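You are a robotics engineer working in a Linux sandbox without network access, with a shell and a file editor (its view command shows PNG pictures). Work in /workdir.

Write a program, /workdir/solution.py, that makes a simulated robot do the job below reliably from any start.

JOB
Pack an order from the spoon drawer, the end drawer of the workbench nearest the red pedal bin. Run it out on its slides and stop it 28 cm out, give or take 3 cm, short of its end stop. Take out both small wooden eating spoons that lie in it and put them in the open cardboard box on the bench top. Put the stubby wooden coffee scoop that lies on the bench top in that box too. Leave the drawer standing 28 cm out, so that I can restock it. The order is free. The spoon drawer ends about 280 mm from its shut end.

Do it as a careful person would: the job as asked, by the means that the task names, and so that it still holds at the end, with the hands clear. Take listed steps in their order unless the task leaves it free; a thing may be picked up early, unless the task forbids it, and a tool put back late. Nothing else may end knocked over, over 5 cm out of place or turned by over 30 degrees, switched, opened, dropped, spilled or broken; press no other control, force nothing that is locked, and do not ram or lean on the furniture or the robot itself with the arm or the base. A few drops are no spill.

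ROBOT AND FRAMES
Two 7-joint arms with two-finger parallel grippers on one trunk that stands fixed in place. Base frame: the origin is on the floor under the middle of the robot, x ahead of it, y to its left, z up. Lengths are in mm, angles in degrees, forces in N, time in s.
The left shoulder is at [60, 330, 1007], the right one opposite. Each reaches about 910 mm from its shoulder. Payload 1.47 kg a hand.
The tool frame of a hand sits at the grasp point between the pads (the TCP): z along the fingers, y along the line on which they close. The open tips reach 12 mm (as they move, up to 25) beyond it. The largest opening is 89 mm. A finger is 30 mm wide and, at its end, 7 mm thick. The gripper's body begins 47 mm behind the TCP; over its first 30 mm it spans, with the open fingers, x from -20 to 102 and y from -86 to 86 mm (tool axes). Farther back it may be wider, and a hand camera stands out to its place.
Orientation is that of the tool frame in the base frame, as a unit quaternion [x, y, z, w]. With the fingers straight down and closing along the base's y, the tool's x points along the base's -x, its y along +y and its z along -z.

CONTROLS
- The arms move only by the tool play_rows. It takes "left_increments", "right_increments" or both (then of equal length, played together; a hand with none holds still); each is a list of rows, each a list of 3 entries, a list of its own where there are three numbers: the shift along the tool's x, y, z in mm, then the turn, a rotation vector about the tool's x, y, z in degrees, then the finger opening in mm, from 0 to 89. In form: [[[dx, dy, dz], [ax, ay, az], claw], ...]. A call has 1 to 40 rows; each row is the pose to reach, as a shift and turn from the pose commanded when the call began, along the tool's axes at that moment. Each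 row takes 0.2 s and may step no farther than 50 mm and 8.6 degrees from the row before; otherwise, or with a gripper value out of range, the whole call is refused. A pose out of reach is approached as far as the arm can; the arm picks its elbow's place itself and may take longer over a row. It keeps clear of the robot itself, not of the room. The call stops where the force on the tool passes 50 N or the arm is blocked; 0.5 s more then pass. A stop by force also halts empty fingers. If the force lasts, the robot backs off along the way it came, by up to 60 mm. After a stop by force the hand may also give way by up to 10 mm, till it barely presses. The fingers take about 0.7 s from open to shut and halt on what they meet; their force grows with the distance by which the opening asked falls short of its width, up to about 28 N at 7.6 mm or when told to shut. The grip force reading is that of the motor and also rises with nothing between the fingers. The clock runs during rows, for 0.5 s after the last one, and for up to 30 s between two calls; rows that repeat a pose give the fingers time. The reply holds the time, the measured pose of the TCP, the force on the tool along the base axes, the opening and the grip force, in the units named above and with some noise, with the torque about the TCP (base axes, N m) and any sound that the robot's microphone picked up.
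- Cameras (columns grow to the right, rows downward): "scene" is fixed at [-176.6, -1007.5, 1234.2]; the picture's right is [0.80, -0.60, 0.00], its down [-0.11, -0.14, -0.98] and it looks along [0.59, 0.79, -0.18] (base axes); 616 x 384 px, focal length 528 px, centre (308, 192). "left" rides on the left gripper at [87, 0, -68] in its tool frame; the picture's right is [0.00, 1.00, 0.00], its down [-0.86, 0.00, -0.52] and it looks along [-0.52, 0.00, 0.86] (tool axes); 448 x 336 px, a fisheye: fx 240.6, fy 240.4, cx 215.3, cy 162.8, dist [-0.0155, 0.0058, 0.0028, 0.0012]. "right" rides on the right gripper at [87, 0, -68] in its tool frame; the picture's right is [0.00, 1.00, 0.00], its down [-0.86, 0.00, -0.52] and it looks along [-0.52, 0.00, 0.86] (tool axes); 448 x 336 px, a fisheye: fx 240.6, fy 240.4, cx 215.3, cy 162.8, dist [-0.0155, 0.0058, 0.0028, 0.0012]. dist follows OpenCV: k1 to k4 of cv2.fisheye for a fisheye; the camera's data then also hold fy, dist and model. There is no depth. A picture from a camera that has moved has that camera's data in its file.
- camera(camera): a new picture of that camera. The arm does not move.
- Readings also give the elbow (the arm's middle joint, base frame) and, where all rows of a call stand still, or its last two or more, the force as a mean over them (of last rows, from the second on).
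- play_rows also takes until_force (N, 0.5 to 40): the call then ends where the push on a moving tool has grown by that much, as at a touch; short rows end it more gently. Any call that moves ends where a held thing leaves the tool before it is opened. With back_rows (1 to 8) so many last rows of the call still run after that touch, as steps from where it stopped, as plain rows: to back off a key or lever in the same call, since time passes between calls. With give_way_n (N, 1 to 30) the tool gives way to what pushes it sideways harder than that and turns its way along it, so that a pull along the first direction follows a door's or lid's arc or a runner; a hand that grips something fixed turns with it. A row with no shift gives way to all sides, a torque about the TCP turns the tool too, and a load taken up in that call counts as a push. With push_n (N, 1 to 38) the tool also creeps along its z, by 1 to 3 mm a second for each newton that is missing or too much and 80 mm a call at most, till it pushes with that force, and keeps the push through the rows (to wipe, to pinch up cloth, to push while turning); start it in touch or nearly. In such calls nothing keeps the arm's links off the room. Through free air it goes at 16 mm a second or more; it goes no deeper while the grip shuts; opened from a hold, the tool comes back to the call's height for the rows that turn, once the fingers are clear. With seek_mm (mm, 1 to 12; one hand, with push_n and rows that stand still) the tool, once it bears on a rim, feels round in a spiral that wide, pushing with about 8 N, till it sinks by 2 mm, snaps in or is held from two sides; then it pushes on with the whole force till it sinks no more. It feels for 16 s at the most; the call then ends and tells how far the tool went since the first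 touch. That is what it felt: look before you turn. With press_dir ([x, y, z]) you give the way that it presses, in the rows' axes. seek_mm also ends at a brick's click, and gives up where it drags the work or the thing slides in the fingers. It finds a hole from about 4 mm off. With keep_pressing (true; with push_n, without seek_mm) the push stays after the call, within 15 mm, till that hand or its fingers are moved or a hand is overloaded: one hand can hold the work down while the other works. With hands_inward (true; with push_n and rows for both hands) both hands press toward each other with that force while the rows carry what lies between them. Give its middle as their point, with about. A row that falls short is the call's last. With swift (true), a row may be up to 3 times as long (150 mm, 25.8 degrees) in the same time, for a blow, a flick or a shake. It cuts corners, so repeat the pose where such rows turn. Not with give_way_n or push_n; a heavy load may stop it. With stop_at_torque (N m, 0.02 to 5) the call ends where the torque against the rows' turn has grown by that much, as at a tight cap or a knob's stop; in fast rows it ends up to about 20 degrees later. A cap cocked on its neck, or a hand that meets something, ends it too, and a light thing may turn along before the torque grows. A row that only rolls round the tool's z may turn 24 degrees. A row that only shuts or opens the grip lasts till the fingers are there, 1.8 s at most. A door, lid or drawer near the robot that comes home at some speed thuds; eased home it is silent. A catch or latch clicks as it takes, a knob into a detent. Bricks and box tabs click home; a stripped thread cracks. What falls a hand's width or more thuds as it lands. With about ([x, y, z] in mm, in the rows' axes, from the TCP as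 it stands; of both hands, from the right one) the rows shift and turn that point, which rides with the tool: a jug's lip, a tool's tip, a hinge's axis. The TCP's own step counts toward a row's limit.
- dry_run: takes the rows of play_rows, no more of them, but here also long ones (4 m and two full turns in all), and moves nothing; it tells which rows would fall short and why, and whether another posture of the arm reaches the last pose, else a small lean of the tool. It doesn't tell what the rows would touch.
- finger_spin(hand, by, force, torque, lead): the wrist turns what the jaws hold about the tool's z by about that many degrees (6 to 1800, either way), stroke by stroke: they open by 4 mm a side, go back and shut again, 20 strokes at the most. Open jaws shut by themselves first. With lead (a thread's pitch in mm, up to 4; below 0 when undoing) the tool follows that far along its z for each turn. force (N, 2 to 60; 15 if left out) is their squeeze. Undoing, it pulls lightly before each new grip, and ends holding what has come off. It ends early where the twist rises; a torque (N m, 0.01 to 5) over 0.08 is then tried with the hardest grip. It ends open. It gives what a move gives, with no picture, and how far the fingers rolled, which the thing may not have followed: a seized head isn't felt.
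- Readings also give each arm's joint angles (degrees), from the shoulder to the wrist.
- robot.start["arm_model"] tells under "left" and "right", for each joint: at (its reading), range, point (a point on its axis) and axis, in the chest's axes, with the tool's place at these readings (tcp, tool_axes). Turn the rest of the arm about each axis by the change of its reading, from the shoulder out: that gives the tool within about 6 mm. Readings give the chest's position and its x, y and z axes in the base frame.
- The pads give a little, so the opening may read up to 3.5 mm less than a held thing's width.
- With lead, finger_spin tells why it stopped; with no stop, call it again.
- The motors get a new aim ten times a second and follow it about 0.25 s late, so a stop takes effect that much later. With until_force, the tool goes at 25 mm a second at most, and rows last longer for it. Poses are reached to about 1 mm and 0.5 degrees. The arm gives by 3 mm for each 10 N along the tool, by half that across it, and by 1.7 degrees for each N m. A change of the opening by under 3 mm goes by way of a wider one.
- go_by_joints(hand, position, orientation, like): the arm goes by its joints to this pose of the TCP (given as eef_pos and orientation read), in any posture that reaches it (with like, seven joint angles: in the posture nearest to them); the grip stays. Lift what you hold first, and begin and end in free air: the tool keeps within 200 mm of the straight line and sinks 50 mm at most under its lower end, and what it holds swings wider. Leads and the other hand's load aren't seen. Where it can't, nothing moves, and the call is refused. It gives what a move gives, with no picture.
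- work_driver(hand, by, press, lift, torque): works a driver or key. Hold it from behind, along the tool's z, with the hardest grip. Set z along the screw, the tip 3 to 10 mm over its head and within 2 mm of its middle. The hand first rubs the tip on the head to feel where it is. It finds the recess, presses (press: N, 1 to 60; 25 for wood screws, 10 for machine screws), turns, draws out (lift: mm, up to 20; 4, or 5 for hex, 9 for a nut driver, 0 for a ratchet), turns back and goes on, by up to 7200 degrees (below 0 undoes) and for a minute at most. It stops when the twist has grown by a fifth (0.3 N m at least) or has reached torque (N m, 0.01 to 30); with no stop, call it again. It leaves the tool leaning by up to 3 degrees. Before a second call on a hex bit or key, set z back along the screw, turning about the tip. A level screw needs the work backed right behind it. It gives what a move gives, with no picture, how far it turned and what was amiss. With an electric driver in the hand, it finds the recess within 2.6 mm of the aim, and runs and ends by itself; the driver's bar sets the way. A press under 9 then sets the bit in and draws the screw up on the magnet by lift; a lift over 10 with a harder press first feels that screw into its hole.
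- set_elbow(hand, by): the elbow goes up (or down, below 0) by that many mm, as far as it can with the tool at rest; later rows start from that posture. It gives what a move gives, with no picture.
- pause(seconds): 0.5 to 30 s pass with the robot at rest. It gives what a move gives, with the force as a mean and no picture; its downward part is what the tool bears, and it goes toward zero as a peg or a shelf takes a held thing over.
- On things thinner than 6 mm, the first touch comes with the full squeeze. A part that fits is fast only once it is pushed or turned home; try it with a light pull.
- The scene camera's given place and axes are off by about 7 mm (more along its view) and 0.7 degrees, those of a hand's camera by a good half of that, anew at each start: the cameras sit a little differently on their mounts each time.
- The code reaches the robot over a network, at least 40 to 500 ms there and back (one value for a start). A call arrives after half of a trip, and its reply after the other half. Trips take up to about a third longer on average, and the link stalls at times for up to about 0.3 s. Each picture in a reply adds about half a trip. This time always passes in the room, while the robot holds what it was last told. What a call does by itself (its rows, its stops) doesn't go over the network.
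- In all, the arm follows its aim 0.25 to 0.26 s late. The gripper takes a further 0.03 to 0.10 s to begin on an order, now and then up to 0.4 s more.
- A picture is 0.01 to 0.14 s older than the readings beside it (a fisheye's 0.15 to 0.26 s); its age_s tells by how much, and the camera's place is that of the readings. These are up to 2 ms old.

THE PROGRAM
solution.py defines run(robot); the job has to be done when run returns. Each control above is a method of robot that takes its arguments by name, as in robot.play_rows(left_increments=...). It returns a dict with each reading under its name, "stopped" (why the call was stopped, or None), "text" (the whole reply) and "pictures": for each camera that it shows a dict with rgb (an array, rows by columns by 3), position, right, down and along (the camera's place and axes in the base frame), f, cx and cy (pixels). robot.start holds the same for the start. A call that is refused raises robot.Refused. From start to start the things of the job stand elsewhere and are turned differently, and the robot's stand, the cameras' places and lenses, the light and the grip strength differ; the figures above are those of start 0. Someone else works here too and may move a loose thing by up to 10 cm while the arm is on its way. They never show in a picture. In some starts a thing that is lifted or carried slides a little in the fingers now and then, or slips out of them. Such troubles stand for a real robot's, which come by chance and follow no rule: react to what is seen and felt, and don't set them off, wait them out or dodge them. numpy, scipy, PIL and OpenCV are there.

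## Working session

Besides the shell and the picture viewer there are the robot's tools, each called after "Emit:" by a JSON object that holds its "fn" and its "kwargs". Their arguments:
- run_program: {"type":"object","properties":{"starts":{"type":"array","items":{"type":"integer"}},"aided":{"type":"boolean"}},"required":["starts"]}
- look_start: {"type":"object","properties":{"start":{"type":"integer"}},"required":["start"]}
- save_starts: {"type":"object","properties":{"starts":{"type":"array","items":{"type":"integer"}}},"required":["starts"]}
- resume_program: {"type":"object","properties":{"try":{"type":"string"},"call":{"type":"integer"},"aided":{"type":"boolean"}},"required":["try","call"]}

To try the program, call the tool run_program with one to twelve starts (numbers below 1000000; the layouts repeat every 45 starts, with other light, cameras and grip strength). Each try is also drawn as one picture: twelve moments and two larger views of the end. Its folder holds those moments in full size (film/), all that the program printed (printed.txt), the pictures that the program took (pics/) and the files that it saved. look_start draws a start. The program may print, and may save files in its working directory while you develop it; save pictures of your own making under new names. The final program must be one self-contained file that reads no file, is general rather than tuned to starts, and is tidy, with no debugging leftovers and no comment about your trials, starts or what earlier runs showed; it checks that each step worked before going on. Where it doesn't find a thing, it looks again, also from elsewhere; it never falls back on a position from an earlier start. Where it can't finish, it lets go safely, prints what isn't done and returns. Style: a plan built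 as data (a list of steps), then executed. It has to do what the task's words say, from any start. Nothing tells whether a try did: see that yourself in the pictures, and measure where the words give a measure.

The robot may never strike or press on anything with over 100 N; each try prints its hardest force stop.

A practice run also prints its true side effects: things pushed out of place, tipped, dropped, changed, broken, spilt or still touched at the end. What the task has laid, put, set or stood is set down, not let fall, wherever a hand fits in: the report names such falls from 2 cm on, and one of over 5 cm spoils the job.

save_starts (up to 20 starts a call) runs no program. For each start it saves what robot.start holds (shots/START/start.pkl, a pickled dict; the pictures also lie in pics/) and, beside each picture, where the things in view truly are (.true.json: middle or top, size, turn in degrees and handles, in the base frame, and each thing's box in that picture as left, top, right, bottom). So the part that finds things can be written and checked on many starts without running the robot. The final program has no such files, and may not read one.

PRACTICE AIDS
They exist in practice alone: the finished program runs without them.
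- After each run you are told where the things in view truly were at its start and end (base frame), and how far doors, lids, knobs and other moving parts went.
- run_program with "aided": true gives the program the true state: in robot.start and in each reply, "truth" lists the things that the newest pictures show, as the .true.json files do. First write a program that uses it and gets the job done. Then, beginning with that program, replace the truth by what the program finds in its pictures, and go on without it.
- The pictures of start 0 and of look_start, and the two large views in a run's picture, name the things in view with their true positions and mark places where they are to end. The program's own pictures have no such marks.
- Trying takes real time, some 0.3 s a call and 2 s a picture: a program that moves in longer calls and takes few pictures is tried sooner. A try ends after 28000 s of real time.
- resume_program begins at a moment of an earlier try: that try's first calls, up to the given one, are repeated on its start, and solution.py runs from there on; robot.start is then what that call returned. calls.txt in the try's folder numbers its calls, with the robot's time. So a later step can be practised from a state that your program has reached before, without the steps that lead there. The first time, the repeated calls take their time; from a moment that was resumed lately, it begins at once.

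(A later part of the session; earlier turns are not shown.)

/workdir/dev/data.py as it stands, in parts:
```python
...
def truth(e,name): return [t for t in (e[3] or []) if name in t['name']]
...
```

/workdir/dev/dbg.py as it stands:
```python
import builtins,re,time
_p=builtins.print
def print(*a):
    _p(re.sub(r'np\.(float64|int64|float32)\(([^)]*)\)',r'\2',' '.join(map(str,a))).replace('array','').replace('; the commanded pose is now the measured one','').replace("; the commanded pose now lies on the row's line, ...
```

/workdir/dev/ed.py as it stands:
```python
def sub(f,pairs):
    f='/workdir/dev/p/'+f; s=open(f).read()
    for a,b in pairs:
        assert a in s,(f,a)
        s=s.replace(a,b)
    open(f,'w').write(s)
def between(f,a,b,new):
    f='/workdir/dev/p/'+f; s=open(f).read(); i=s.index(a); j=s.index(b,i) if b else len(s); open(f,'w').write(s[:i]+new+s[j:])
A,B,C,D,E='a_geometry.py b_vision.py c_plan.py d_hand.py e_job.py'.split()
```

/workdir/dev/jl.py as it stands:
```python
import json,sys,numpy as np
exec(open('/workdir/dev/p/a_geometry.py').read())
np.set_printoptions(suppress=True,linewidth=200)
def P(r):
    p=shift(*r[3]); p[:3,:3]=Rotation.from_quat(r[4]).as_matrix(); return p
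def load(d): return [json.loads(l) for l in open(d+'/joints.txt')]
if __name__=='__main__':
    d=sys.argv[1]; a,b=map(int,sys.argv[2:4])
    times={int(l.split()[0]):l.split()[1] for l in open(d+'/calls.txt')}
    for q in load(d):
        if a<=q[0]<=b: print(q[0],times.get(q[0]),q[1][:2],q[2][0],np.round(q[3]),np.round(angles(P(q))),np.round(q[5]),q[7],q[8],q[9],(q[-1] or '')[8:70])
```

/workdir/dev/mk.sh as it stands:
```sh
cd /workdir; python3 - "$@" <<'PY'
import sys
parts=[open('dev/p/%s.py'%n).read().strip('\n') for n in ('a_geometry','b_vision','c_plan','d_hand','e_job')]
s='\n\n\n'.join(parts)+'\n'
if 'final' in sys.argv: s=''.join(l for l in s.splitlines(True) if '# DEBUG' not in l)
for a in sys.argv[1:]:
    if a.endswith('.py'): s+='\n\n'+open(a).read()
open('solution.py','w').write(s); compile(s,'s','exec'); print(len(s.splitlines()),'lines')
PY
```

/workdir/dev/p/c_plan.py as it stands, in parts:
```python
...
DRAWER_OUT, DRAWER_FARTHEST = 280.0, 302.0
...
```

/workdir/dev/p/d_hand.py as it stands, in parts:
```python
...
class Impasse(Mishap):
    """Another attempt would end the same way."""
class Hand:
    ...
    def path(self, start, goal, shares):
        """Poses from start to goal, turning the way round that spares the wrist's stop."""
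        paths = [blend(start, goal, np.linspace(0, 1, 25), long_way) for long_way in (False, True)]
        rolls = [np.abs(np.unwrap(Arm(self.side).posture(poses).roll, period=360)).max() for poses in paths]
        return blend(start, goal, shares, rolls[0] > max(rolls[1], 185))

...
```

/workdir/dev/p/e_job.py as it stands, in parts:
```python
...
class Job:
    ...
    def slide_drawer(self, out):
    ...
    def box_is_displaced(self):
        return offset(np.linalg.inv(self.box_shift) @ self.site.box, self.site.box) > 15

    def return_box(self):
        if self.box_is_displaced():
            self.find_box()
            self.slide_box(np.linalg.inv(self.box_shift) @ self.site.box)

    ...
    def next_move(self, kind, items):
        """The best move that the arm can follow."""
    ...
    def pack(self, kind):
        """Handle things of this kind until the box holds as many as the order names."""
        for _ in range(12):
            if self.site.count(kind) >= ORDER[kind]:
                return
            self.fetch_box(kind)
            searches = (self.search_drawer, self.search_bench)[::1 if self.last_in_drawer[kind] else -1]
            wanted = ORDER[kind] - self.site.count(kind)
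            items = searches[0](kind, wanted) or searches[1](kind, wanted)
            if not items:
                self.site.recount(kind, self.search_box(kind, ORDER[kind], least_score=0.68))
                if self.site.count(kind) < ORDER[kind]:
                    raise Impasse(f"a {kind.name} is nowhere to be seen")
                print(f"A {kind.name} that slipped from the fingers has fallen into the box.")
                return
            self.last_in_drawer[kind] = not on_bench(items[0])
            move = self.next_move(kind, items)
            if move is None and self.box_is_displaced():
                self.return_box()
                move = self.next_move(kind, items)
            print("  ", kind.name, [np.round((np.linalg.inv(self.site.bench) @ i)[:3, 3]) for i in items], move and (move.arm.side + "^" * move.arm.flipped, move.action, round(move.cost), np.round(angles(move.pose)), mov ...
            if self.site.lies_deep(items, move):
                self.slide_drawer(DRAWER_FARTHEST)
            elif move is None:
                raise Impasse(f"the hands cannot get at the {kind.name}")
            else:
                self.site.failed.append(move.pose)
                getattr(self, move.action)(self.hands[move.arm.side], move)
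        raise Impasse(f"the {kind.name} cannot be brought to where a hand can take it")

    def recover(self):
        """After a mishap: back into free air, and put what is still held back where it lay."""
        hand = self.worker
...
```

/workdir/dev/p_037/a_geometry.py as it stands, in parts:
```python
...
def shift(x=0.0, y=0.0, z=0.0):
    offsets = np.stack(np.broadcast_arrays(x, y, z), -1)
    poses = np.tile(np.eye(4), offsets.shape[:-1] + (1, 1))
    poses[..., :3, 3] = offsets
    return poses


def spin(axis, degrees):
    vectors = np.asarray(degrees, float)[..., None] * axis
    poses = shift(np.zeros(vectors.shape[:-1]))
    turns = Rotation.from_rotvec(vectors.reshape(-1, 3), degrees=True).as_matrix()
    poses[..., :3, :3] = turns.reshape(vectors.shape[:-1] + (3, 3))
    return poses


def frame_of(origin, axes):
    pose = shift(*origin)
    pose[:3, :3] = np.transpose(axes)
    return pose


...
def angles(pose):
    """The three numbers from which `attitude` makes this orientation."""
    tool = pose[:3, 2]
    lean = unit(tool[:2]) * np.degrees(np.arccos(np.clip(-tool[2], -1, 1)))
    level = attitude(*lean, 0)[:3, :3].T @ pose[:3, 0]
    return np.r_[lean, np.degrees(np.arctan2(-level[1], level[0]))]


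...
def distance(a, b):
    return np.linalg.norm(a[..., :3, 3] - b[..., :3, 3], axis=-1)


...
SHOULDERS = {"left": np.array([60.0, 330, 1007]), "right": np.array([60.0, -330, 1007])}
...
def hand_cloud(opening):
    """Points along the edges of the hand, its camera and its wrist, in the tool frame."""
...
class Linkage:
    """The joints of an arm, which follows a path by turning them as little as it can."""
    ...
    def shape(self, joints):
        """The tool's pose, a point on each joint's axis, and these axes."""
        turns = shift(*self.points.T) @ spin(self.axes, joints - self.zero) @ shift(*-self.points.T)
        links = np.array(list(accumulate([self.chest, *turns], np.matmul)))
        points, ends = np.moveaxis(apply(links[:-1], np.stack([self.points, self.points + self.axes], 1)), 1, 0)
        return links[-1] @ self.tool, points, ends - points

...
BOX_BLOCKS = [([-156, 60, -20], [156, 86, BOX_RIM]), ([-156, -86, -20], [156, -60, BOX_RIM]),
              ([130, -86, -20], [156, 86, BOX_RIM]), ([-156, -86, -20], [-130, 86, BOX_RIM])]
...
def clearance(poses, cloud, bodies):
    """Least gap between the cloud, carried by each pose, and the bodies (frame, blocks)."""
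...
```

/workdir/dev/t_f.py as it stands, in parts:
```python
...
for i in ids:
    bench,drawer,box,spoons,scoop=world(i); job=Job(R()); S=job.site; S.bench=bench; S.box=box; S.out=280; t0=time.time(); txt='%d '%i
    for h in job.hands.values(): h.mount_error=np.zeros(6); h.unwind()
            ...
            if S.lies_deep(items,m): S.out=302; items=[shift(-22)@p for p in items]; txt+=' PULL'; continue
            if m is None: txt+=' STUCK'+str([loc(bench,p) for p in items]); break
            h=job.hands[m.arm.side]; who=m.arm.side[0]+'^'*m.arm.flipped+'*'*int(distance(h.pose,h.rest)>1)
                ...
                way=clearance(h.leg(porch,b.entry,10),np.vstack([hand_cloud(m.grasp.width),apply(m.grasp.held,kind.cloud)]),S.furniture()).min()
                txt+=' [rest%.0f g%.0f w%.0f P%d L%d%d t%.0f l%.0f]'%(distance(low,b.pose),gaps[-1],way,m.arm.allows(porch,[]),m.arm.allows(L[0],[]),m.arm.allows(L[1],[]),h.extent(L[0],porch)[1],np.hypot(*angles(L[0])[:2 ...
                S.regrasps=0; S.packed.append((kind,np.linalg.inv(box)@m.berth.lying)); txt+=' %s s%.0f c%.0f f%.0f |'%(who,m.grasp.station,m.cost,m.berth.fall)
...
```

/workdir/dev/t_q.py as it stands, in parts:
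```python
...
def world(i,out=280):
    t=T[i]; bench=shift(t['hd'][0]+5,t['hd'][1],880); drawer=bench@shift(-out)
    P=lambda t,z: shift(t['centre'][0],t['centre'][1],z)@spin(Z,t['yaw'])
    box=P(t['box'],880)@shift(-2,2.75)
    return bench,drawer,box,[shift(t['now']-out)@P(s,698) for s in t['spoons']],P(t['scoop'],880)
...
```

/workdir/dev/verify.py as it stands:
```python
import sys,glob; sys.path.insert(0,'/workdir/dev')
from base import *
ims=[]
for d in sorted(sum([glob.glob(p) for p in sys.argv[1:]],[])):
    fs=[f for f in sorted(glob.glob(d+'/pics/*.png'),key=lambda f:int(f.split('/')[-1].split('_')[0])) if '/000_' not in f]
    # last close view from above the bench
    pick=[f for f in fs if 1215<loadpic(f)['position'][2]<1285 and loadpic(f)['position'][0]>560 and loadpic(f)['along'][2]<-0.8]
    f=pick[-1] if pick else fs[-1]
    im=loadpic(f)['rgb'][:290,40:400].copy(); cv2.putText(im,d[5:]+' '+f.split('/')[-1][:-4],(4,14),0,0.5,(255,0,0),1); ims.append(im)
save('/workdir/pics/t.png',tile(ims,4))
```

```bash
cd /workdir; python3 - <<'E'
exec(open('/workdir/dev/ed.py').read())
sub(E,[("""            if move is None and self.box_is_displaced():
                self.return_box()
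                move = self.next_move(kind, items)
""",""),
("""                self.slide_drawer(DRAWER_FARTHEST)
            elif move is None:
                raise Impasse(f"the hands cannot get at the {kind.name}")
            else:
                self.site.failed.append(move.pose)
                getattr(self, move.action)(self.hands[move.arm.side], move)
""","""                self.slide_drawer(DRAWER_FARTHEST)
                continue
            if move is None and self.box_is_displaced():
                self.return_box()
                move = self.next_move(kind, items)
            if move is None:
                raise Impasse(f"the hands cannot get at the {kind.name}")
            self.site.failed.append(move.pose)
            getattr(self, move.action)(self.hands[move.arm.side], move)
""")])
s=open('dev/t_f.py').read()
s=s.replace("bench,drawer,box,spoons,scoop=world(i); job","bench,drawer,box,spoons,scoop=world(i); box0=box; job")
s=s.replace("            if m is None: txt+=' STUCK'","            if m is None and distance(S.box,box0)>5: S.box=box=box0; txt+=' BACK'; m=job.next_move(kind,items)\n            if m is None: txt+=' STUCK'")
s=s.replace("txt+=' [rest","_=' [rest")
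open('dev/t_f.py','w').write(s)
E
sh dev/mk.sh dev/dbg.py dev/log.py; sh dev/mk.sh; (python3 dev/t_f.py 0 > /tmp/p0 &  python3 dev/t_f.py 1 > /tmp/p1; wait); sort -n /tmp/p0 /tmp/p1
```

```text
1690 lines
1652 lines
0  BOX55/12 l s-57 c3 f8 | l* s-57 c8 f12 | l s-31 c10 f15 | t18
1  stage-r s-45 r s-45 c2 f6 | nudge-l24/0 stage-r s-25 r s-57 c3 f14 | r s-38 c4 f5 | t33
2  stage-r s56 r s-57 c2 f8 | nudge-l36/0 r* s-57 c6 f6 | r s31 c10 f10 | t21
3  stage-l s-45 l s-57 c2 f8 | PULL stage-r s-70 l s-57 c5 f8 | l s-46 c8 f7 | t22
4  r s-57 c4 f8 | stage-l s-45 r s-57 c6 f8 | stage-l s-38 r s-38 c2 f6 | t21
5  r s-57 c4 f6 | nudge-l12/9 r s-57 c5 f8 | r s-46 c7 f9 | t17
6  BOX35/25 stage-l s-25 r s-45 c5 f6 | stage-r s-25 r s-45 c3 f6 | stage-l s-38 r s-38 c3 f8 | t35
7  stage-r s56 r s-57 c2 f8 | stage-l s-57 r s-57 c5 f8 | r s31 c11 f14 | t19
8  BOX55/16 r s-70 c12 f10 | stage-l s-45 r s-45 c4 f6 | stage-l s-38 l s-38 c3 f10 | t21
9  l s-57 c3 f6 | r s-57 c6 f6 | l s-31 c4 f9 | t9
10  r* s-57 c3 f6 | stage-l s-45 l s-45 c5 f6 | l s-31 c4 f9 | t15
11  r s-57 c5 f8 | stage-l s-7 r s-57 c5 f8 | stage-l s-38 r s-38 c1 f5 | t18
12  stage-r s-45 r s-45 c2 f6 | nudge-l42/0 stage-r s-45 r s-45 c4 f6 | stage-l s-38 r s-38 c3 f8 | t33
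13  stage-l s-45 r s-57 c3 f8 | stage-r s-45 l s-45 c4 f6 | nudge-l36/0 l s-38 c5 f13 | t30
14  stage-r s-45 l s-45 c2 f6 | r s-57 c18 f16 | nudge-l36/0 l s-38 c4 f10 | t25
15  nudge-r36/0 stage-l s-45 r s-57 c3 f8 | nudge-r^53/0 stage-r s-7 r s-57 c5 f8 | stage-l s31 r s-38 c1 f5 | t33
16  l s-57 c4 f6 | nudge-r36/0 l s-57 c4 f8 | l s-31 c8 f5 | t18
17  r s-45 c3 f6 | stage-r s-45 r s-57 c5 f8 | r s-38 c4 f9 | t15
18  stage-l s-25 r s-57 c3 f8 | stage-l s-25 r s-57 c4 f8 | r s31 c10 f8 | t25
19  BOX55/17 stage-l s-45 r s-57 c3 f8 | PULL nudge-r47/0 stage-l s-45 r s-57 c6 f8 | nudge-l36/0 stage-l s31 l s-38 c3 f10 | t35
20  BOX55/18 stage-l s56 r s-57 c2 f8 | PULL nudge-l^*53/0 stage-l s-7 r s-57 c5 f8 | nudge-l36/0 l s-46 c6 f14 | t34
21  BOX35/21 stage-l s-25 l s-57 c13 f16 | nudge-r^53/0 stage-r s56 l s-57 c15 f16 | stage-l s-38 r s-38 c3 f10 | t37
22  stage-l s-45 r s-57 c3 f8 | stage-r s-70 r s-57 c5 f8 | r s-31 c11 f13 | t26
23  BOX35/14 nudge-l36/9 stage-l s-45 r s-57 c3 f8 | PULL nudge-l^53/0 nudge-l36/0 r s-57 c5 f8 | stage-l s-38 r s-38 c2 f8 | t42
24  r s-57 c6 f8 | stage-r s56 r s-57 c4 f8 | stage-l s-38 r s-38 c3 f10 | t16
25  r s-57 c2 f8 | stage-l s-7 r s-45 c4 f6 | l s31 c11 f14 | t14
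26  r s-57 c2 f8 | nudge-l42/9 stage-r s-45 r s-57 c4 f8 | r s-38 c11 f8 | t24
27  BOX55/25 l s-57 c5 f8 | nudge-r42/0 stage-r s-45 r s-57 c4 f8 | l s-38 c3 f8 | t28
28  r s-45 c3 f6 | stage-r s-7 r s-45 c5 f6 | stage-l s-38 r s-38 c1 f8 | t23
29  stage-r s-45 r s-57 c3 f8 | stage-r s-45 r s-57 c4 f8 | l s-38 c9 f12 | t24
30  r s-45 c3 f6 | stage-l s-45 r s-57 c4 f8 | r s-38 c1 f4 | t16
31  nudge-l42/0 stage-l s-57 r s-57 c2 f8 | nudge-r42/0 r s-57 c4 f8 | stage-l s-38 r s-38 c1 f8 | t32
32  l s-57 c6 f8 | l s-57 c11 f11 | nudge-l36/0 r s-38 c3 f5 | t26
33  r s-57 c2 f8 | stage-r s-57 r s-57 c4 f8 | r s31 c10 f8 | t16
34  BOX100/9 PULL nudge-l^*53/0 nudge-l36/0 stage-r s56 r s-57 c3 f8 | nudge-l36/0 r s-57 c6 f8 | l s-46 c8 f9 | t33
35  PULL nudge-l^53/7 nudge-l47/9 r s-70 c12 f10 | nudge-l^53/0 stage-l s56 r s-57 c5 f8 | stage-l s-38 r s-38 c4 f8 | t34
36  nudge-l36/0 stage-l s56 l s-45 c2 f6 | nudge-r42/0 stage-r s56 r s-57 c4 f8 | l s-38 c4 f8 | t30
37  r s-45 c4 f7 | stage-l s56 l s-57 c5 f8 | nudge-l36/0 l s-38 c5 f7 | t20
38  stage-l s-45 l s-45 c7 f14 | nudge-l36/0 stage-l s-45 l s-45 c10 f14 | l s-38 c5 f9 | t41
39  r s-57 c2 f8 | nudge-l^53/9 r s-57 c6 f7 | l s-31 c9 f5 | t23
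40  r s-57 c3 f8 | stage-l s-45 r s-57 c4 f8 | stage-l s-38 r s-38 c2 f5 | t24
41  r s-45 c3 f6 | r s-45 c5 f6 | r s-38 c3 f13 | t15
42  BOX55/30 l s-45 c3 f6 | nudge-l36/0 l s-45 c6 f6 | stage-l s-46 r s-38 c2 f5 | t24
43  nudge-l36/9 r s-45 c3 f6 | PULL stage-l s56 r s-45 c4 f6 | r s-46 c5 f12 | t26
44  BOX75/12 r s-45 c2 f6 | PULL nudge-l^53/0 r s-57 c6 f7 | r s-38 c4 f5 | t21
```

```bash
cd /workdir; sh dev/mk.sh dev/dbg.py dev/log.py; cp -r dev/p dev/p_047
```

```text
1690 lines
```

Emit:
{"fn": "run_program", "kwargs": {"starts": [304,305,290,291,289,297,312,308]}}

```text
start 304: the program ran to its end; ended at 775 s after 328 calls; force stops 0; side effects: none; picture: runs/047_start304/film.png
truly, at the start (base frame, mm): spoon drawer middle [866.0, 48.0, 723.0], slid to 0.0 (shut 0.0, open 330.0); order box middle [842.0, -113.0, 925.0], turned -83.0 degrees; finished coffee scoop middle [846.0, 276.0, 890.0], turned -72.0 degrees
truly, at the end (base frame, mm): spoon drawer middle [584.0, 48.0, 723.0], slid to 281.4 (shut 0.0, open 330.0); order box middle [845.0, -109.0, 925.0], turned -85.0 degrees
truly, parts that move: spoon drawer slides from 0 (shut) to 330 (open) mm: 0 at the start, 0 to 302.5 on the way, 281.4 at the end; scoop drawer slides from 0 (shut) to 330 (open) mm: 0 at the start, 0 to 0 on the way, 0 at the end
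 slid 279.5 None [2.6, -3.6, 2.7] [ 45. -0. -90.]
The drawer stands 279 mm out.
 rim 18.0 [-0.1, 0.0, 0.1] 27.9
 slid None 1.5612101070536615 [0.0, -0.6, 1.8]
 box at [4.3 1.9] 6
 spoon [([ 70., 59., -182.]), ([ 79., -71., -182.])] ('left^', 'nudge', 10, ([ 52., 11., -113.]), False)
 slid 301.3 None [3.6, 0.7, 0.2] [ 45. 0. -90.]
 spoon [([ 57., -71., -182.]), ([ 47., 59., -182.])] ('left^', 'nudge', -13, ([ 52., 11., -113.]), False)
 close []
pack both spoons, attempt 1: the spoon is not where it was seen
 forecast 39 [-127. -72. 132. 100. -19. -32. -54.]
 spoon [([ 57., -72., -182.]), ([ 47., 58., -182.])] ('left^', 'nudge', -10, ([ 52., -7., -128.]), False)
 close []
 touch -0.2 0 [0.9, -0.2, 0.2]
 nudged None 71
 spoon [([ -25., 69., -182.]), ([ 58., -71., -182.])] ('left', 'carry', 17, ([14., 52., 80.]), (-45.0, False, 0, ([ -12., -46., -105.])))
 floor True 0.3
 width 15.8 16.9
 dip 273 28
 laid False 0.1 0 15.8
 spoon [([-101., -4., -182.]), ([ 58., -71., -182.])] ('right', 'carry', 2, ([ 6., 29., 79.]), (-45.0, True, 6, ([ 13., 24., 127.])))
 close [(1.0, 1.1)]
 floor True 0.1
 width 15.6 16.9
 box moved 5.2 [ 57. 5. 141.] [ 750.8 -110.9]
 dip 108 24
 laid False -2.3 6 15.6
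 box spoon [1.0]
 spoon [([ 57., -71., -182.])] None
 rim 17.0 [-0.3, 1.0, 2.1] 28.1
 slid None 1.6833371363770933 [-1.3, 0.6, 4.7]
 box at [2.6 3.9] 6
 close [(0.93, 1.1), (0.93, 1.1)]
 floor True 0.1
 width 39.9 40.6
 dip 339 23
 laid True 2.9 0 39.6
 rim 18.1 [1.1, 0.0, 0.6] 27.7
 slid None 1.9872262662301752 [1.1, -0.9, 2.5]
 box at [1.4 3.7] 6
 spoon [([-110., -2., -182.])] ('right', 'carry', 4, ([15., 26., 61.]), (-45.0, True, 6, ([ 14., 23., 124.])))
 close [(1.0, 0.9)]
 floor True 0.2
 width 15.7 16.9
 box moved 2.7 [ 8. -16. 89.] [ 745.9 -104.3]
 dip 102 30
 laid False 4.0 6 15.7
 box spoon [1.0, 1.0]
 scoop [([173., 227., 0.])] ('left', 'carry', 10, ([ 19., -25., 109.]), (-46, True, 8, ([ 27., -20., 35.])))
 close [(0.89, 9.6), (0.89, 9.5)]
 room 0
 floor True -0.0
 width 15.9 20.0
 box moved 0.8 [21. 6. 38.] [ 747.4 -104.6]
 dip 111 33
 laid True 22.9 8 0.0
 box scoop [0.98]
 rim 18.2 [0.5, -0.5, 1.2] 27.5
 slid None 1.9336773052952476 [0.1, -0.2, -0.7]
 box at [2.4 4.6] 6
 slid 281.2 None [-2.9, -0.3, 1.1] [ 45. -0. -90.]
The drawer stands 281 mm out.
The order is packed.

start 305: the program ran to its end; ended at 817 s after 344 calls; force stops 0; side effects: none; picture: runs/047_start305/film.png
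truly, at the start (base frame, mm): spoon drawer middle [866.0, -2.0, 723.0], slid to 0.0 (shut 0.0, open 330.0); order box middle [832.0, -53.0, 925.0], turned 0.0 degrees; finished coffee scoop middle [759.0, 128.0, 890.0], turned 44.0 degrees
truly, at the end (base frame, mm): spoon drawer middle [583.0, -2.0, 723.0], slid to 282.3 (shut 0.0, open 330.0); order box middle [831.0, -76.0, 925.0], turned -15.0 degrees
truly, parts that move: spoon drawer slides from 0 (shut) to 330 (open) mm: 0 at the start, 0 to 303.3 on the way, 282.3 at the end; scoop drawer slides from 0 (shut) to 330 (open) mm: 0 at the start, 0 to 0 on the way, 0 at the end
udged None 69
 spoon [([ 22., 17., -182.]), ([ 45., -143., -182.])] ('right', 'nudge', -19, ([ 39., -15., 120.]), False)
 close [(0.72, 4.9)]
 room 1
 touch 0.4 0 [0.0, 0.4, 0.7]
 nudged stopped in row 9 (right hand): TOUCH 36
 forecast 72 [-144. -53. 175. 98. 29. -7. -133.]
 spoon [([ -3., 18., -182.]), ([ 44., -142., -182.])] ('left', 'nudge', -14, ([ 33., -14., -138.]), False)
 close [(0.97, 2.1)]
 touch -0.6 0 [0.2, 0.0, -0.3]
 nudged stopped in row 10 (left hand): TOUCH 42
 spoon [([ -41., 20., -182.]), ([ 43., -142., -182.])] ('right', 'carry', 7, ([ 3., 54., 87.]), (-25.0, True, 10, ([ 37., 13., -37.])))
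 floor True 0.3
 width 14.4 15.9
 box moved 5.6 [ 70. 20. -36.] [827.1 -49.8]
 dip 117 23
 laid False -2.3 10 14.4
 box spoon [1.0, 1.0]
 forecast 57 [-149. -69. 185. 77. -15. -19. -125.]
 forecast 59 [ 34. 70. -4. 74. -31. -20. -103.]
 forecast 64 [ 36. 71. -9. 72. -39. -20. -91.]
 forecast 91 [-130. -70. 165. 61. 122. 7. -239.]
 swing [-112. -44. 112. 51. -117. -55. 24.]
 spoon [([ 44., -143., -182.])] ('left', 'nudge', -28, ([ 40., -35., -172.]), False)
 close [(0.93, 3.1)]
 touch 8.0 9.0 [0.6, 0.3, -0.2]
 touch 4.6 9.0 [0.8, -0.2, 0.6]
 nudged stopped in row 9 (left hand): TOUCH 33
 forecast 64 [-127. -87. 111. 42. -92. -63. 68.]
 spoon [([ 41., -110., -182.])] ('left', 'nudge', -12, ([ 15., -18., -120.]), False)
 close [(0.95, 3.2)]
 touch -0.8 0 [0.3, -0.5, -0.6]
 nudged None 44
 spoon [([ 45., -94., -182.])] ('right', 'carry', 8, ([ 37., -15., 158.]), (-57.0, True, 12, ([ 26., 19., 127.])))
 close [(0.9, 2.5), (0.9, 2.3)]
 floor True 0.6
 width 17.3 16.9
 box moved 3.4 [ 20. -11. 105.] [828.8 -58.7]
 dip 135 27
 laid False -0.1 12 16.7
 box spoon [1.0, 0.99, 0.81]
 scoop [([ 86., 130., 0.])] ('left', 'carry', 13, ([ 4., -3., 47.]), (-38, False, 0, ([ -0., -0., -60.])))
 close [(0.96, 4.4)]
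 room 0
 floor True -1.4
 width 19.3 19.1
 dip 273 24
 laid False -0.5 0 19.3
 scoop [([-114., 7., -182.])] ('right', 'carry', 3, ([ 20., -34., -60.]), (-38, True, 5, ([33., -7., 35.])))
 close [(0.99, 2.6)]
 floor True 0.7
 width 0.0 19.1
pack the coffee scoop, attempt 1: the fingers missed the scoop
 scoop [([ -84., -44., -182.])] ('right', 'carry', 3, ([ 20., -34., -60.]), (-38, True, 5, ([33., -7., 35.])))
 close [(1.0, 1.8)]
 floor True 0.6
 width 19.3 19.1
 box moved 0.6 [32. 23. 46.] [829.4 -76.7]
 dip 84 34
 laid True 12.3 5 18.8
 box scoop [0.98]
 slid 281.8 None [-2.6, -0.4, -2.6] [ 45. -0. -90.]
The drawer stands 282 mm out.
The order is packed.

start 290: the program ran to its end; ended at 808 s after 343 calls; force stops 0; side effects: none; picture: runs/047_start290/film.png
truly, at the start (base frame, mm): spoon drawer middle [866.0, 48.0, 723.0], slid to 0.0 (shut 0.0, open 330.0); order box middle [807.0, -2.0, 925.0], turned -96.0 degrees; finished coffee scoop middle [906.0, 282.0, 890.0], turned 53.0 degrees
truly, at the end (base frame, mm): spoon drawer middle [583.0, 48.0, 723.0], slid to 282.3 (shut 0.0, open 330.0); order box middle [805.0, 0.0, 925.0], turned -97.0 degrees
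truly, parts that move: spoon drawer slides from 0 (shut) to 330 (open) mm: 0 at the start, 0 to 306 on the way, 282.3 at the end; scoop drawer slides from 0 (shut) to 330 (open) mm: 0 at the start, 0 to 0 on the way, 0 at the end
 slid 280.4 None [3.1, -2.3, 2.8] [ 45. -0. -90.]
The drawer stands 279 mm out.
 rim 17.6 [0.5, 0.2, 0.5] 27.4
 slid None 1.1956587699742074 [-0.1, 0.1, 1.2]
 box at [1.8 1.4] 3
 spoon [([ -22., 111., -182.]), ([ 61., -35., -182.])] ('left', 'carry', 12, ([ 13., 7., -154.]), (56.5, False, 1, ([ -6., -10., 60.])))
 close [(0.97, 1.1)]
 floor True -0.6
 width 40.0 40.6
 dip 273 30
 laid False 0.9 1 40.0
 spoon [([-110., -2., -182.]), ([ 62., -35., -182.])] ('right', 'carry', 3, ([ 8., 13., 59.]), (-57.0, True, 8, ([ 17., 21., 116.])))
 close [(0.99, 1.6)]
 floor True -0.5
 width 17.1 16.9
 box moved 1.7 [ 10. -3. 101.] [754.7 -0. ]
 dip 81 24
 laid False -0.8 8 17.1
 box spoon [1.0]
 spoon [([ 62., -36., -182.])] ('right^', 'nudge', -7, ([ 53., -1., 123.]), False)
 slid 303.0 None [3.1, -3.1, -0.1] [ 45. -0. -90.]
 spoon [([ 35., -36., -182.])] ('right', 'nudge', -13, ([ 44., -17., 124.]), False)
 close [(0.88, 5.5)]
 touch 0.9 0 [0.5, -0.2, 0.9]
 nudged stopped in row 7 (right hand): TOUCH 25
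 spoon [([ 20., -22., -182.])] ('right', 'nudge', -15, ([ 44., -17., 109.]), False)
 close [(0.81, 5.2)]
 touch 0.0 0 [0.5, -0.4, 0.6]
 nudged stopped in row 8 (right hand): TOUCH 27
 spoon [([ 11., -13., -182.])] ('left', 'carry', 22, ([ 24., 19., -132.]), (56.5, False, 0, ([ -6., -10., 60.])))
 close [(0.92, 1.4), (0.92, 1.5)]
 floor True -0.2
 width 39.7 40.6
 dip 318 23
 laid True 3.8 0 39.7
 spoon [([-107., -7., -182.])] ('right', 'carry', 5, ([14., 26., 62.]), (-45.0, True, 6, ([ 17., 20., 115.])))
 close [(0.99, 1.2)]
 floor True 0.3
 width 15.4 16.9
 box moved 7.5 [ 10. -1. 100.] [7.545e+02 5.000e-01]
 dip 102 30
 laid False -0.5 6 15.4
 box spoon [0.81]
 box spoon [0.86]
 scoop [([233., 231., 0.])] ('left', 'nudge', -11, ([ 40., -11., -141.]), False)
 close []
pack the coffee scoop, attempt 1: the scoop is not where it was seen
 scoop [([233., 231., 0.])] ('left', 'nudge', -10, ([ 40., -12., -111.]), False)
 close [(0.9, 3.1)]
 room 0
 touch -1.2 0 [0.9, -0.6, -0.4]
 nudged None 45
 scoop [([221., 253., 0.])] ('left', 'carry', 6, ([27., 13., 25.]), (-46, True, 14, ([ 20., -25., -142.])))
 close [(0.98, 9.4)]
 room 0
 floor True 0.2
 width 19.1 20.0
 box moved 2.6 [ 54. -27. -153.] [756.3 0.8]
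 dip 84 32
 laid True -0.3 14 19.1
 box scoop [1.0]
 rim 17.5 [0.4, -0.4, -0.4] 28.0
 slid None 2.9173375292601205 [-1.4, -0.4, 4.0]
 box at [-2.3 1.7] 4
 slid 280.3 None [-3.4, 2.7, -0.3] [ 45. -0. -90.]
The drawer stands 280 mm out.
The order is packed.

start 291: the program ran to its end; ended at 815 s after 335 calls; force stops 0; side effects: none; picture: runs/047_start291/film.png
truly, at the start (base frame, mm): spoon drawer middle [866.0, -52.0, 723.0], slid to 0.0 (shut 0.0, open 330.0); order box middle [813.0, -85.0, 925.0], turned 118.0 degrees; finished coffee scoop middle [831.0, 192.0, 890.0], turned 145.0 degrees
truly, at the end (base frame, mm): spoon drawer middle [587.0, -52.0, 723.0], slid to 279.0 (shut 0.0, open 330.0); order box middle [816.0, -87.0, 925.0], turned 119.0 degrees
truly, parts that move: spoon drawer slides from 0 (shut) to 330 (open) mm: 0 at the start, 0 to 280.2 on the way, 279 at the end; scoop drawer slides from 0 (shut) to 330 (open) mm: 0 at the start, 0 to 0 on the way, 0 at the end
.7, 4.6]
 box at [ 3.8 -2.5] 5
 spoon [([-134., 81., -182.]), ([ 48., -38., -182.])] ('right', 'carry', 16, ([-15., -3., 13.]), (-45.0, False, 1, ([ 0., 24., -90.])))
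 close [(0.97, 2.1)]
 floor True -0.4
 width 15.5 16.9
pack both spoons, attempt 1: the right hand did not arrive (stopped in row 2 (right hand): the held thing left the tool)
 spoon [([-136., 83., -182.]), ([ 48., -37., -182.])] ('left', 'carry', 16, ([-14., -5., 18.]), (-25.0, False, 3, ([ 0., 12., -90.])))
 close [(0.97, 0.9)]
 floor True -0.4
 width 14.8 15.9
 dip 270 28
pack both spoons, attempt 2: stopped in row 14 (left hand): the held thing left the tool
 spoon [([ 49., -38., -182.]), ([-110., -1., -182.])] ('left', 'carry', 9, ([ 5., -40., -83.]), (-45.0, True, 14, ([ 29., -26., -99.])))
 close [(0.98, 0.6)]
 floor True 0.5
 width 15.9 16.9
 box moved 5.2 [ 14. -10. -87.] [778.2 -90.8]
 dip 93 23
 laid False -0.6 14 15.0
 box spoon [1.0, 1.0, 1.0]
 spoon [([ 48., -38., -182.])] ('right^', 'nudge', -6, ([ 53., -5., 125.]), False)
 close [(0.87, 5.1)]
 touch 0.3 0 [0.1, 0.3, 0.7]
 nudged stopped in row 7 (right hand): TOUCH 27
 spoon [([ 28., -52., -182.])] ('right', 'carry', 32, ([ 28., -29., 127.]), (56.5, False, 0, ([ -3., 12., -75.])))
 close [(0.81, 5.4)]
 floor True 0.4
 width 40.4 40.6
 dip 339 23
 laid True 2.0 0 40.0
 spoon [([-121., 8., -182.])] ('left', 'carry', 19, ([ 13., -28., -76.]), (-57.0, True, 16, ([ 29., -26., -99.])))
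 close [(0.98, 0.6)]
 floor True -0.0
 width 16.8 16.9
 box moved 5.9 [ 14. -11. -87.] [777.6 -90.8]
 dip 75 29
 laid False -0.3 16 16.2
 box spoon [0.97, 0.97]
 box spoon [0.98, 0.98]
 scoop [([159., 244., 0.])] ('left', 'carry', 10, ([ 25., -16., -33.]), (-38, False, 1, ([ -0., -36., -90.])))
 close [(0.99, 3.2)]
 room 0
 floor True 0.2
 width 19.7 19.1
 dip 279 23
 laid False -0.3 1 19.2
 scoop [([-107., -3., -182.])] ('right', 'carry', 3, ([ -0., 0., -93.]), (-38, True, 10, ([25., 14., -5.])))
 close [(0.92, 1.9)]
 floor True -1.3
 width 18.1 19.1
pack the coffee scoop, attempt 1: stopped in row 20 (right hand): the held thing left the tool
 scoop [([ -67., 59., -182.])] ('left', 'carry', 8, ([30., 5., 10.]), (-38, True, 14, ([ 21., -33., -114.])))
 close [(0.93, 7.6)]
 floor True 0.2
 width 19.1 19.1
 box moved 3.9 [ 14. -5. -95.] [779.1 -90.1]
 dip 66 35
 laid False 2.5 14 19.1
 box scoop [0.84]
 rim 18.2 [0.7, 0.5, 0.5] 27.8
 slid None 1.2439457148299427 [-0.3, 1.2, -0.6]
 box at [ 2.4 -1.9] 4
The drawer stands 279 mm out.
The order is packed.

start 289: the program ran to its end; ended at 733 s after 306 calls; force stops 0; side effects: none; picture: runs/047_start289/film.png
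truly, at the start (base frame, mm): spoon drawer middle [866.0, -2.0, 723.0], slid to 0.0 (shut 0.0, open 330.0); order box middle [797.0, -58.0, 925.0], turned 81.0 degrees; finished coffee scoop middle [844.0, 200.0, 890.0], turned 79.0 degrees
truly, at the end (base frame, mm): spoon drawer middle [585.0, -2.0, 723.0], slid to 281.0 (shut 0.0, open 330.0); order box middle [791.0, -55.0, 925.0], turned 82.0 degrees
truly, parts that move: spoon drawer slides from 0 (shut) to 330 (open) mm: 0 at the start, 0 to 301.5 on the way, 281 at the end; scoop drawer slides from 0 (shut) to 330 (open) mm: 0 at the start, 0 to 0 on the way, 0 at the end
 slid 280.1 None [3.4, -0.8, -0.7] [ 45. -0. -90.]
The drawer stands 280 mm out.
 rim 14.7 [-0.4, 0.2, 0.6] 28.0
 slid None 0.8075008371758177 [0.9, 0.0, 2.0]
 box at [4.2 1.8] 5
 spoon [([ 33., 107., -182.]), ([ 60., -113., -182.])] ('left', 'carry', 11, ([ 31., 25., -141.]), (-45.0, False, 2, ([ 0., -12., 90.])))
 close [(0.91, 0.3)]
 floor True 0.7
 width 15.6 16.9
 dip 318 28
 laid False -0.5 2 14.9
 spoon [([-108., 3., -182.]), ([ 59., -113., -182.])] ('right', 'carry', 3, ([ 0., -15., -90.]), (-57.0, True, 8, ([ 17., 20., 115.])))
 close [(1.0, 2.5)]
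 floor True -0.6
 width 17.2 16.9
 box moved 6.0 [11. -3. 99.] [757.7 -55. ]
 dip 81 24
 laid False -0.1 8 17.2
 box spoon [1.0, 1.0]
 spoon [([ 60., -114., -182.])] ('right', 'nudge', -31, ([ 40., -24., 69.]), False)
 slid 301.1 None [3.1, 0.1, 0.1] [ 45. 0. -90.]
 spoon [([ 38., -113., -182.])] ('right', 'nudge', -43, ([ 40., -25., 113.]), False)
 close [(0.95, 2.1), (0.95, 2.1)]
 touch 0.7 0 [0.1, -0.2, 0.3]
 nudged stopped in row 7 (right hand): TOUCH 25
 spoon [([ 27., -98., -182.])] ('left', 'nudge', -32, ([35., -8., 97.]), False)
 close [(0.95, 1.0)]
 touch -0.6 0 [-0.2, 0.2, 0.1]
 nudged None 68
 forecast 61 [-114. -54. 146. 115. 25. -11. 28.]
 forecast 61 [-114. -54. 146. 115. 25. -11. 28.]
 swing [ -0. -26. 36. 123. -14. 47. 47.]
 spoon [([ 16., -59., -182.])] ('right', 'carry', 7, ([40., -2., -3.]), (-57.0, True, 6, ([ 17., 20., 114.])))
 close [(0.99, 2.2)]
 floor True 0.7
 width 16.6 16.9
 box moved 4.7 [11. -3. 99.] [757.7 -55. ]
 dip 126 30
 laid False -1.3 6 16.3
 box spoon [0.95]
 box spoon [0.89, 0.83]
 scoop [([172., 199., 0.])] ('left', 'nudge', -31, ([ 24., -27., -113.]), False)
 room 0
 touch -0.6 0 [0.4, -0.4, 0.4]
 nudged None 69
 scoop [([ 86., 250., 0.])] ('left', 'carry', 8, ([ 5., -0., -94.]), (-38, True, 12, ([ 24., -24., 26.])))
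 close [(0.98, 6.6)]
 room 0
 floor True -1.3
 width 18.6 19.1
 box moved 4.5 [ 55. -32. 27.] [758.2 -56.5]
 dip 75 32
 laid True 6.9 12 18.6
 box scoop [0.99]
 rim 15.2 [0.2, 0.4, 0.2] 27.9
 slid None 0.4993522419371084 [0.5, 0.6, -0.5]
 box at [-2.1 3. ] 5
 slid 280.7 None [-3.3, -1.1, -1.7] [ 45. -0. -90.]
The drawer stands 281 mm out.
The order is packed.

start 297: the program ran to its end; ended at 758 s after 290 calls; force stops 0; side effects: none; picture: runs/047_start297/film.png
truly, at the start (base frame, mm): spoon drawer middle [816.0, -2.0, 723.0], slid to 0.0 (shut 0.0, open 330.0); order box middle [795.0, -73.0, 925.0], turned 100.0 degrees; finished coffee scoop middle [668.0, 245.0, 890.0], turned -62.0 degrees
truly, at the end (base frame, mm): spoon drawer middle [536.0, -2.0, 723.0], slid to 279.4 (shut 0.0, open 330.0); order box middle [793.0, -70.0, 925.0], turned 101.0 degrees
truly, parts that move: spoon drawer slides from 0 (shut) to 330 (open) mm: 0 at the start, 0 to 279.5 on the way, 279.4 at the end; scoop drawer slides from 0 (shut) to 330 (open) mm: 0 at the start, 0 to 0 on the way, 0 at the end
 slid 279.2 None [3.0, -0.6, 0.4] [ 45. -0. -90.]
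The drawer stands 279 mm out.
 rim 15.0 [0.6, -0.8, 0.3] 24.6
 slid None 1.233013338702366 [1.4, -0.6, 2.8]
 box at [1.5 2.2] 3
 spoon [([ 5., -94., -182.]), ([ -85., 82., -182.])] ('left', 'carry', 6, ([15., -2., -6.]), (-57.0, True, 8, ([ 18., -20., -112.])))
 close [(1.0, 0.1)]
 floor True -0.6
 width 16.9 16.9
 box moved 4.1 [ 15. -6. -103.] [736.8 -71.6]
 dip 81 24
 laid False -1.2 8 16.9
 box spoon [1.0, 1.0]
 spoon [([ 4., -93., -182.])] ('right', 'nudge', -18, ([ 41., -9., 103.]), False)
 close [(0.99, 1.2)]
 touch -0.4 0 [-0.1, -0.1, 0.4]
 nudged stopped in row 9 (right hand): TOUCH 34
 spoon [([ -21., -79., -182.])] ('left', 'carry', 19, ([ 26., 31., -123.]), (-57.0, False, 1, ([-24., -42., 60.])))
 floor True 0.5
 width 16.2 16.9
pack both spoons, attempt 1: the left hand did not arrive (stopped in row 11 (left hand): the held thing left the tool)
 spoon [([-107., -29., -182.])] ('left', 'carry', 5, ([ -8., -13., -120.]), (-57.0, True, 8, ([ 18., -20., -112.])))
 close [(1.0, 0.3)]
 floor True -0.8
 width 0.0 16.9
pack both spoons, attempt 2: the fingers missed the spoon
 spoon [([ -21., -39., -182.])] ('left', 'carry', 17, ([ 20., 35., -112.]), (-45.0, False, 0, ([ -0., -36., 90.])))
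 close [(0.98, 4.6), (0.96, 1.2)]
 floor True 0.3
 width 15.5 16.9
pack both spoons, attempt 3: the left hand did not arrive (stopped in row 5 (left hand): the held thing left the tool)
 spoon [([ -61., -46., -182.])] ('left', 'carry', 11, ([ 11., 28., -111.]), (-45.0, False, 1, ([ 0., 36., -90.])))
 close [(0.98, 3.2), (0.92, 14.7)]
 floor True 0.1
 width 15.5 16.9
 dip 276 23
 laid False -0.7 1 15.5
 spoon [([-109., -6., -182.])] ('right', 'carry', 4, ([ 0., -15., -90.]), (-57.0, True, 8, ([ 10., 25., 133.])))
 close [(0.99, 2.3)]
 floor True -0.5
 width 16.8 16.9
 box moved 3.0 [ 16. -11. 109.] [737.6 -70.3]
 dip 78 27
 laid False -0.8 8 16.1
 box spoon [1.0]
 box spoon [0.97]
 scoop [([ 46., 247., 0.])] ('left', 'carry', 3, ([ 0., 0., 118.]), (-38, True, 8, ([ 24., -7., -36.])))
 close [(0.85, 4.8)]
 room 0
 floor True -1.4
 width 18.4 19.1
 box moved 1.1 [ 25. -36. -46.] [738.9 -72.1]
 dip 87 34
 laid False -0.3 8 18.4
 box scoop [0.99]
 rim 15.7 [0.4, 0.4, 0.8] 25.0
 slid None 0.8112715784605538 [0.2, 1.2, -0.1]
 box at [-0.7 2.4] 3
The drawer stands 279 mm out.
The order is packed.

start 312: the program ran to its end; ended at 526 s after 223 calls; force stops 0; side effects: none; picture: runs/047_start312/film.png
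truly, at the start (base frame, mm): spoon drawer middle [816.0, -2.0, 723.0], slid to 0.0 (shut 0.0, open 330.0); order box middle [792.0, -92.0, 925.0], turned -73.0 degrees; finished coffee scoop middle [820.0, 162.0, 890.0], turned -118.0 degrees
truly, at the end (base frame, mm): spoon drawer middle [536.0, -2.0, 723.0], slid to 279.7 (shut 0.0, open 330.0); order box middle [792.0, -89.0, 925.0], turned -73.0 degrees
truly, parts that move: spoon drawer slides from 0 (shut) to 330 (open) mm: 0 at the start, 0 to 279.9 on the way, 279.7 at the end; scoop drawer slides from 0 (shut) to 330 (open) mm: 0 at the start, 0 to 0 on the way, 0 at the end
 slid 279.8 None [2.1, -4.7, -2.4] [ 45. -0. -90.]
The drawer stands 280 mm out.
 rim 17.0 [-0.1, 0.6, 0.3] 28.5
 slid None 1.9593138432091426 [0.0, -0.8, 2.9]
 box at [1.5 2.1] 3
 spoon [([ -36., 136., -182.]), ([ -30., -54., -182.])] ('left', 'carry', 3, ([30., -0., -0.]), (-45.0, True, 6, ([ 20., -18., -106.])))
 close [(1.0, 0.6)]
 floor True 0.1
 width 15.5 16.9
 box moved 2.2 [ 15. -8. -100.] [740.4 -86.2]
 dip 108 24
 laid False -1.7 6 15.5
 box spoon [1.0, 1.0, 1.0]
 spoon [([ -37., 136., -182.])] ('left', 'nudge', -22, ([-7., 35., -4.]), False)
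 touch -0.8 0 [-0.2, -0.1, 0.0]
 nudged None 69
 spoon [([ -26., 82., -182.])] ('left', 'carry', 6, ([29., 9., 18.]), (-45.0, True, 6, ([ 20., -17., -105.])))
 close [(0.99, 0.3)]
 floor True 0.1
 width 15.4 16.9
 box moved 3.2 [ 14. -8. -99.] [738.6 -86. ]
 dip 102 30
 laid True 4.8 6 15.4
 box spoon [0.99, 0.99]
 box spoon [0.98, 0.98]
 scoop [([199., 164., 0.])] ('left', 'carry', 18, ([28., 30., 59.]), (-46, False, 0, ([-0., 48., 90.])))
 room 0
 floor True 0.3
 width 18.7 20.0
 dip 285 25
 laid True 3.9 0 18.2
 scoop [([-105., 0., -182.])] ('right', 'carry', 2, ([ 0., 0., 95.]), (-38, True, 5, ([ 18., 8., -30.])))
 close [(0.95, 3.2)]
 floor True -1.3
 width 19.2 19.1
 box moved 0.7 [ 27. -32. -43.] [738.8 -87.5]
 dip 81 34
 laid True 27.0 5 19.2
 box scoop [0.9]
 rim 16.9 [0.0, 0.6, 0.2] 27.8
 slid None 1.5801953571429606 [-2.2, -0.1, 3.7]
 box at [1.3 2.9] 4
The drawer stands 279 mm out.
The order is packed.

start 308: the program ran to its end; ended at 409 s after 185 calls; force stops 0; side effects: none; picture: runs/047_start308/film.png
truly, at the start (base frame, mm): spoon drawer middle [816.0, -2.0, 723.0], slid to 0.0 (shut 0.0, open 330.0); order box middle [751.0, -76.0, 925.0], turned -78.0 degrees; finished coffee scoop middle [712.0, 254.0, 890.0], turned -18.0 degrees
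truly, at the end (base frame, mm): spoon drawer middle [536.0, -2.0, 723.0], slid to 279.4 (shut 0.0, open 330.0); finished eating spoon middle [754.0, -71.0, 903.0], turned -115.0 degrees; order box middle [751.0, -76.0, 925.0], turned -78.0 degrees; finished coffee scoop middle [781.0, -102.0, 896.0], turned -97.0 degrees
truly, parts that move: spoon drawer slides from 0 (shut) to 330 (open) mm: 0 at the start, 0 to 279.4 on the way, 279.4 at the end; scoop drawer slides from 0 (shut) to 330 (open) mm: 0 at the start, 0 to 0 on the way, 0 at the end
 slid 279.2 None [2.6, -2.8, 1.2] [ 45. 0. -90.]
The drawer stands 279 mm out.
 spoon [([-123., 128., -182.]), ([-126., 1., -182.])] ('left', 'carry', 9, ([-15., 3., -11.]), (-45.0, False, 1, ([ 12., 21., -120.])))
 close [(1.0, 1.4), (1.0, 1.1)]
 floor True -0.7
 width 15.5 16.9
 dip 276 29
 laid False -1.2 1 15.5
 spoon [([-123., 128., -182.]), ([-107., -1., -182.])] ('left', 'carry', 2, ([ -7., -13., -117.]), (-57.0, True, 8, ([ 19., -19., -111.])))
 close [(0.99, 0.2)]
 floor True -0.7
 width 16.8 16.9
 box moved 1.8 [ 17. -7. -103.] [751.7 -71.6]
 dip 81 24
 laid False -0.4 8 16.8
 box spoon [1.0, 1.0]
 spoon [([-123., 128., -182.])] ('left', 'nudge', -20, ([ 6., 35., 5.]), False)
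 close [(1.0, 1.1)]
 touch -1.1 0 [0.3, 0.4, -0.1]
 nudged stopped in row 10 (left hand): TOUCH 38
 spoon [([-124., 92., -182.])] ('left', 'carry', 12, ([-15., -0., 1.]), (-45.0, False, 1, ([-12., 21., -60.])))
 close [(0.99, 2.0), (0.9, 19.7)]
 floor True -0.6
 width 15.4 16.9
 dip 282 23
 laid False -0.5 1 15.4
 spoon [([-108., -1., -182.])] ('left', 'carry', 5, ([ 8., -13., -58.]), (-57.0, True, 8, ([ 19., -19., -111.])))
 close [(0.98, 0.8)]
 floor True -0.6
 width 16.7 16.9
 box moved 3.1 [ 17. -7. -102.] [752.3 -72. ]
 dip 78 27
 laid False 3.6 8 16.7
 box spoon [0.98, 0.97, 0.86]
 scoop [([ 89., 254., 0.])] ('left', 'carry', 5, ([ 38., -13., -19.]), (-38, True, 6, ([ 21., -33., -115.])))
 close [(0.96, 8.1)]
 room 0
 floor True 0.4
 width 18.5 19.1
 box moved 3.1 [ 17. -2. -94.] [751.9 -70.5]
 dip 81 33
 laid True 19.0 6 18.5
 box scoop [1.0]
The drawer stands 279 mm out.
The order is packed.
```

```bash
cd /workdir; python3 dev/verify.py "runs/047_*"; cut -c1-170 runs/047_start305/printed.txt | head -22; cat > dev/t_boxgap.py <<'E'
import sys; sys.path.insert(0,'/workdir/dev')
from jl import *
import pickle
T=pickle.load(open('/workdir/dev/truth.pkl','rb')); st=pickle.load(open('/workdir/shots/0/start.pkl','rb'))
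d=sys.argv[1]; t=T[int(d.split('start')[1])%45]
box=shift(t['box']['centre'][0],t['box']['centre'][1],880)@spin(Z,t['box']['yaw'])@shift(-2,2.75)
L={s:Linkage(st['arm_model'][s],frame_of(st['chest position'],st['chest axes'])) for s in SHOULDERS}
for q in load(d):
    p=P(q); c=hand_cloud(min(q[9],88)); pts=L[q[2]].shape(np.array(q[5]))[1]
    g=[float(clearance(p,c,[(box,BOX_BLOCKS)]))]+[float(clearance(shift(*x),[[0,0,0]],[(box,BOX_BLOCKS)])) for x in (pts[4],(pts[3]+3*pts[4])/4,(pts[3]+pts[4])/2)]
    if g[0]<12 or min(g[1:])<70: print(q[0],q[2],np.round(p[:3,3]),np.round(angles(p)),np.round(g),q[7],q[9],(q[-1] or '')[11:20])
E
python3 dev/t_boxgap.py runs/047_start305
```

```text
 slid 279.2 None [3.2, -6.1, -0.2] [ 45. -1. -90.]
The drawer stands 278 mm out.
 spoon [([ 89., 20., -182.]), ([ 67., -143., -182.])] ('right', 'nudge', -12, ([ 25., -46., 174.]), False)
 slid 301.5 None [2.4, -0.7, -0.2] [ 45. 0. -90.]
 forecast 50 [-117. -72. 130. 101. -10. -18. -49.]
 spoon [([ 67., 20., -182.]), ([ 45., -142., -182.])] ('left^', 'nudge', 12, ([ 53., 3., -117.]), False)
 close [(0.82, 3.5)]
 touch 5.7 7.0 [0.7, -0.1, 0.0]
 nudged None 69
 spoon [([ 22., 17., -182.]), ([ 45., -143., -182.])] ('right', 'nudge', -19, ([ 39., -15., 120.]), False)
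 close [(0.72, 4.9)]
 room 1
 touch 0.4 0 [0.0, 0.4, 0.7]
 nudged stopped in row 9 (right hand): TOUCH 36
 forecast 72 [-144. -53. 175. 98. 29. -7. -133.]
 spoon [([ -3., 18., -182.]), ([ 44., -142., -182.])] ('left', 'nudge', -14, ([ 33., -14., -138.]), False)
 close [(0.97, 2.1)]
 touch -0.6 0 [0.2, 0.0, -0.3]
 nudged stopped in row 10 (left hand): TOUCH 42
 spoon [([ -41., 20., -182.]), ([ 43., -142., -182.])] ('right', 'carry', 7, ([ 3., 54., 87.]), (-25.0, True, 10, ([ 37., 13., -37.])))
 floor True 0.3
 width 14.4 15.9
102 right [695.   2. 742.] [ 39. -15. 120.] [ 11. 100. 100. 100.] [0.2, -0.1, -0.6] 0.0 
103 right [710.  -6. 730.] [ 39. -14. 120.] [  8. 100. 100. 100.] [-0.3, -0.6, 0.5] 0.0 
104 right [711.  -7. 726.] [ 39. -14. 120.] [ 10. 100. 100. 100.] [0.0, 0.4, 0.7] 0.0 row 5 (ri
105 right [710.  -7. 727.] [ 39. -14. 120.] [  8. 100. 100. 100.] [0.4, 0.3, 0.2] 0.0 
107 right [710.  -6. 728.] [ 39. -14. 120.] [  7. 100. 100. 100.] [0.2, 0.1, -0.4] 0.0 
108 right [697.  -0. 743.] [ 39. -15. 120.] [  9. 100. 100. 100.] [0.0, -0.1, 0.6] 0.0 
163 right [828. -33. 919.] [ 37.  14. -36.] [  6.  97. 100. 100.] [0.8, -0.4, 0.1] 14.4 
164 right [827. -33. 920.] [ 37.  13. -37.] [  6.  98. 100. 100.] [-0.2, 0.3, 2.8] 26.2 
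186 left [ 683. -130.  747.] [  39.  -35. -171.] [ 11.  91. 100. 100.] [0.3, -0.6, -0.1] 0.0 
245 right [780. -36. 956.] [ 25.  19. 127.] [ 12. 100. 100. 100.] [0.1, -0.3, -0.5] 16.7 
246 right [783. -35. 927.] [ 26.  19. 127.] [  3. 100. 100. 100.] [0.0, 0.2, 0.7] 16.7 
247 right [782. -35. 927.] [ 26.  19. 127.] [  2. 100. 100. 100.] [-1.2, 0.7, 0.4] 26.7 
320 right [804. -78. 954.] [32. -7. 35.] [  7. 100. 100. 100.] [0.1, 0.0, -1.6] 19.3 
321 right [803. -78. 932.] [33. -7. 35.] [ -1. 100. 100. 100.] [-0.9, 0.1, 0.4] 18.8 row 7 (ri
322 right [803. -78. 932.] [33. -7. 35.] [ -2. 100. 100. 100.] [1.3, -1.0, -1.1] 29.0 
```

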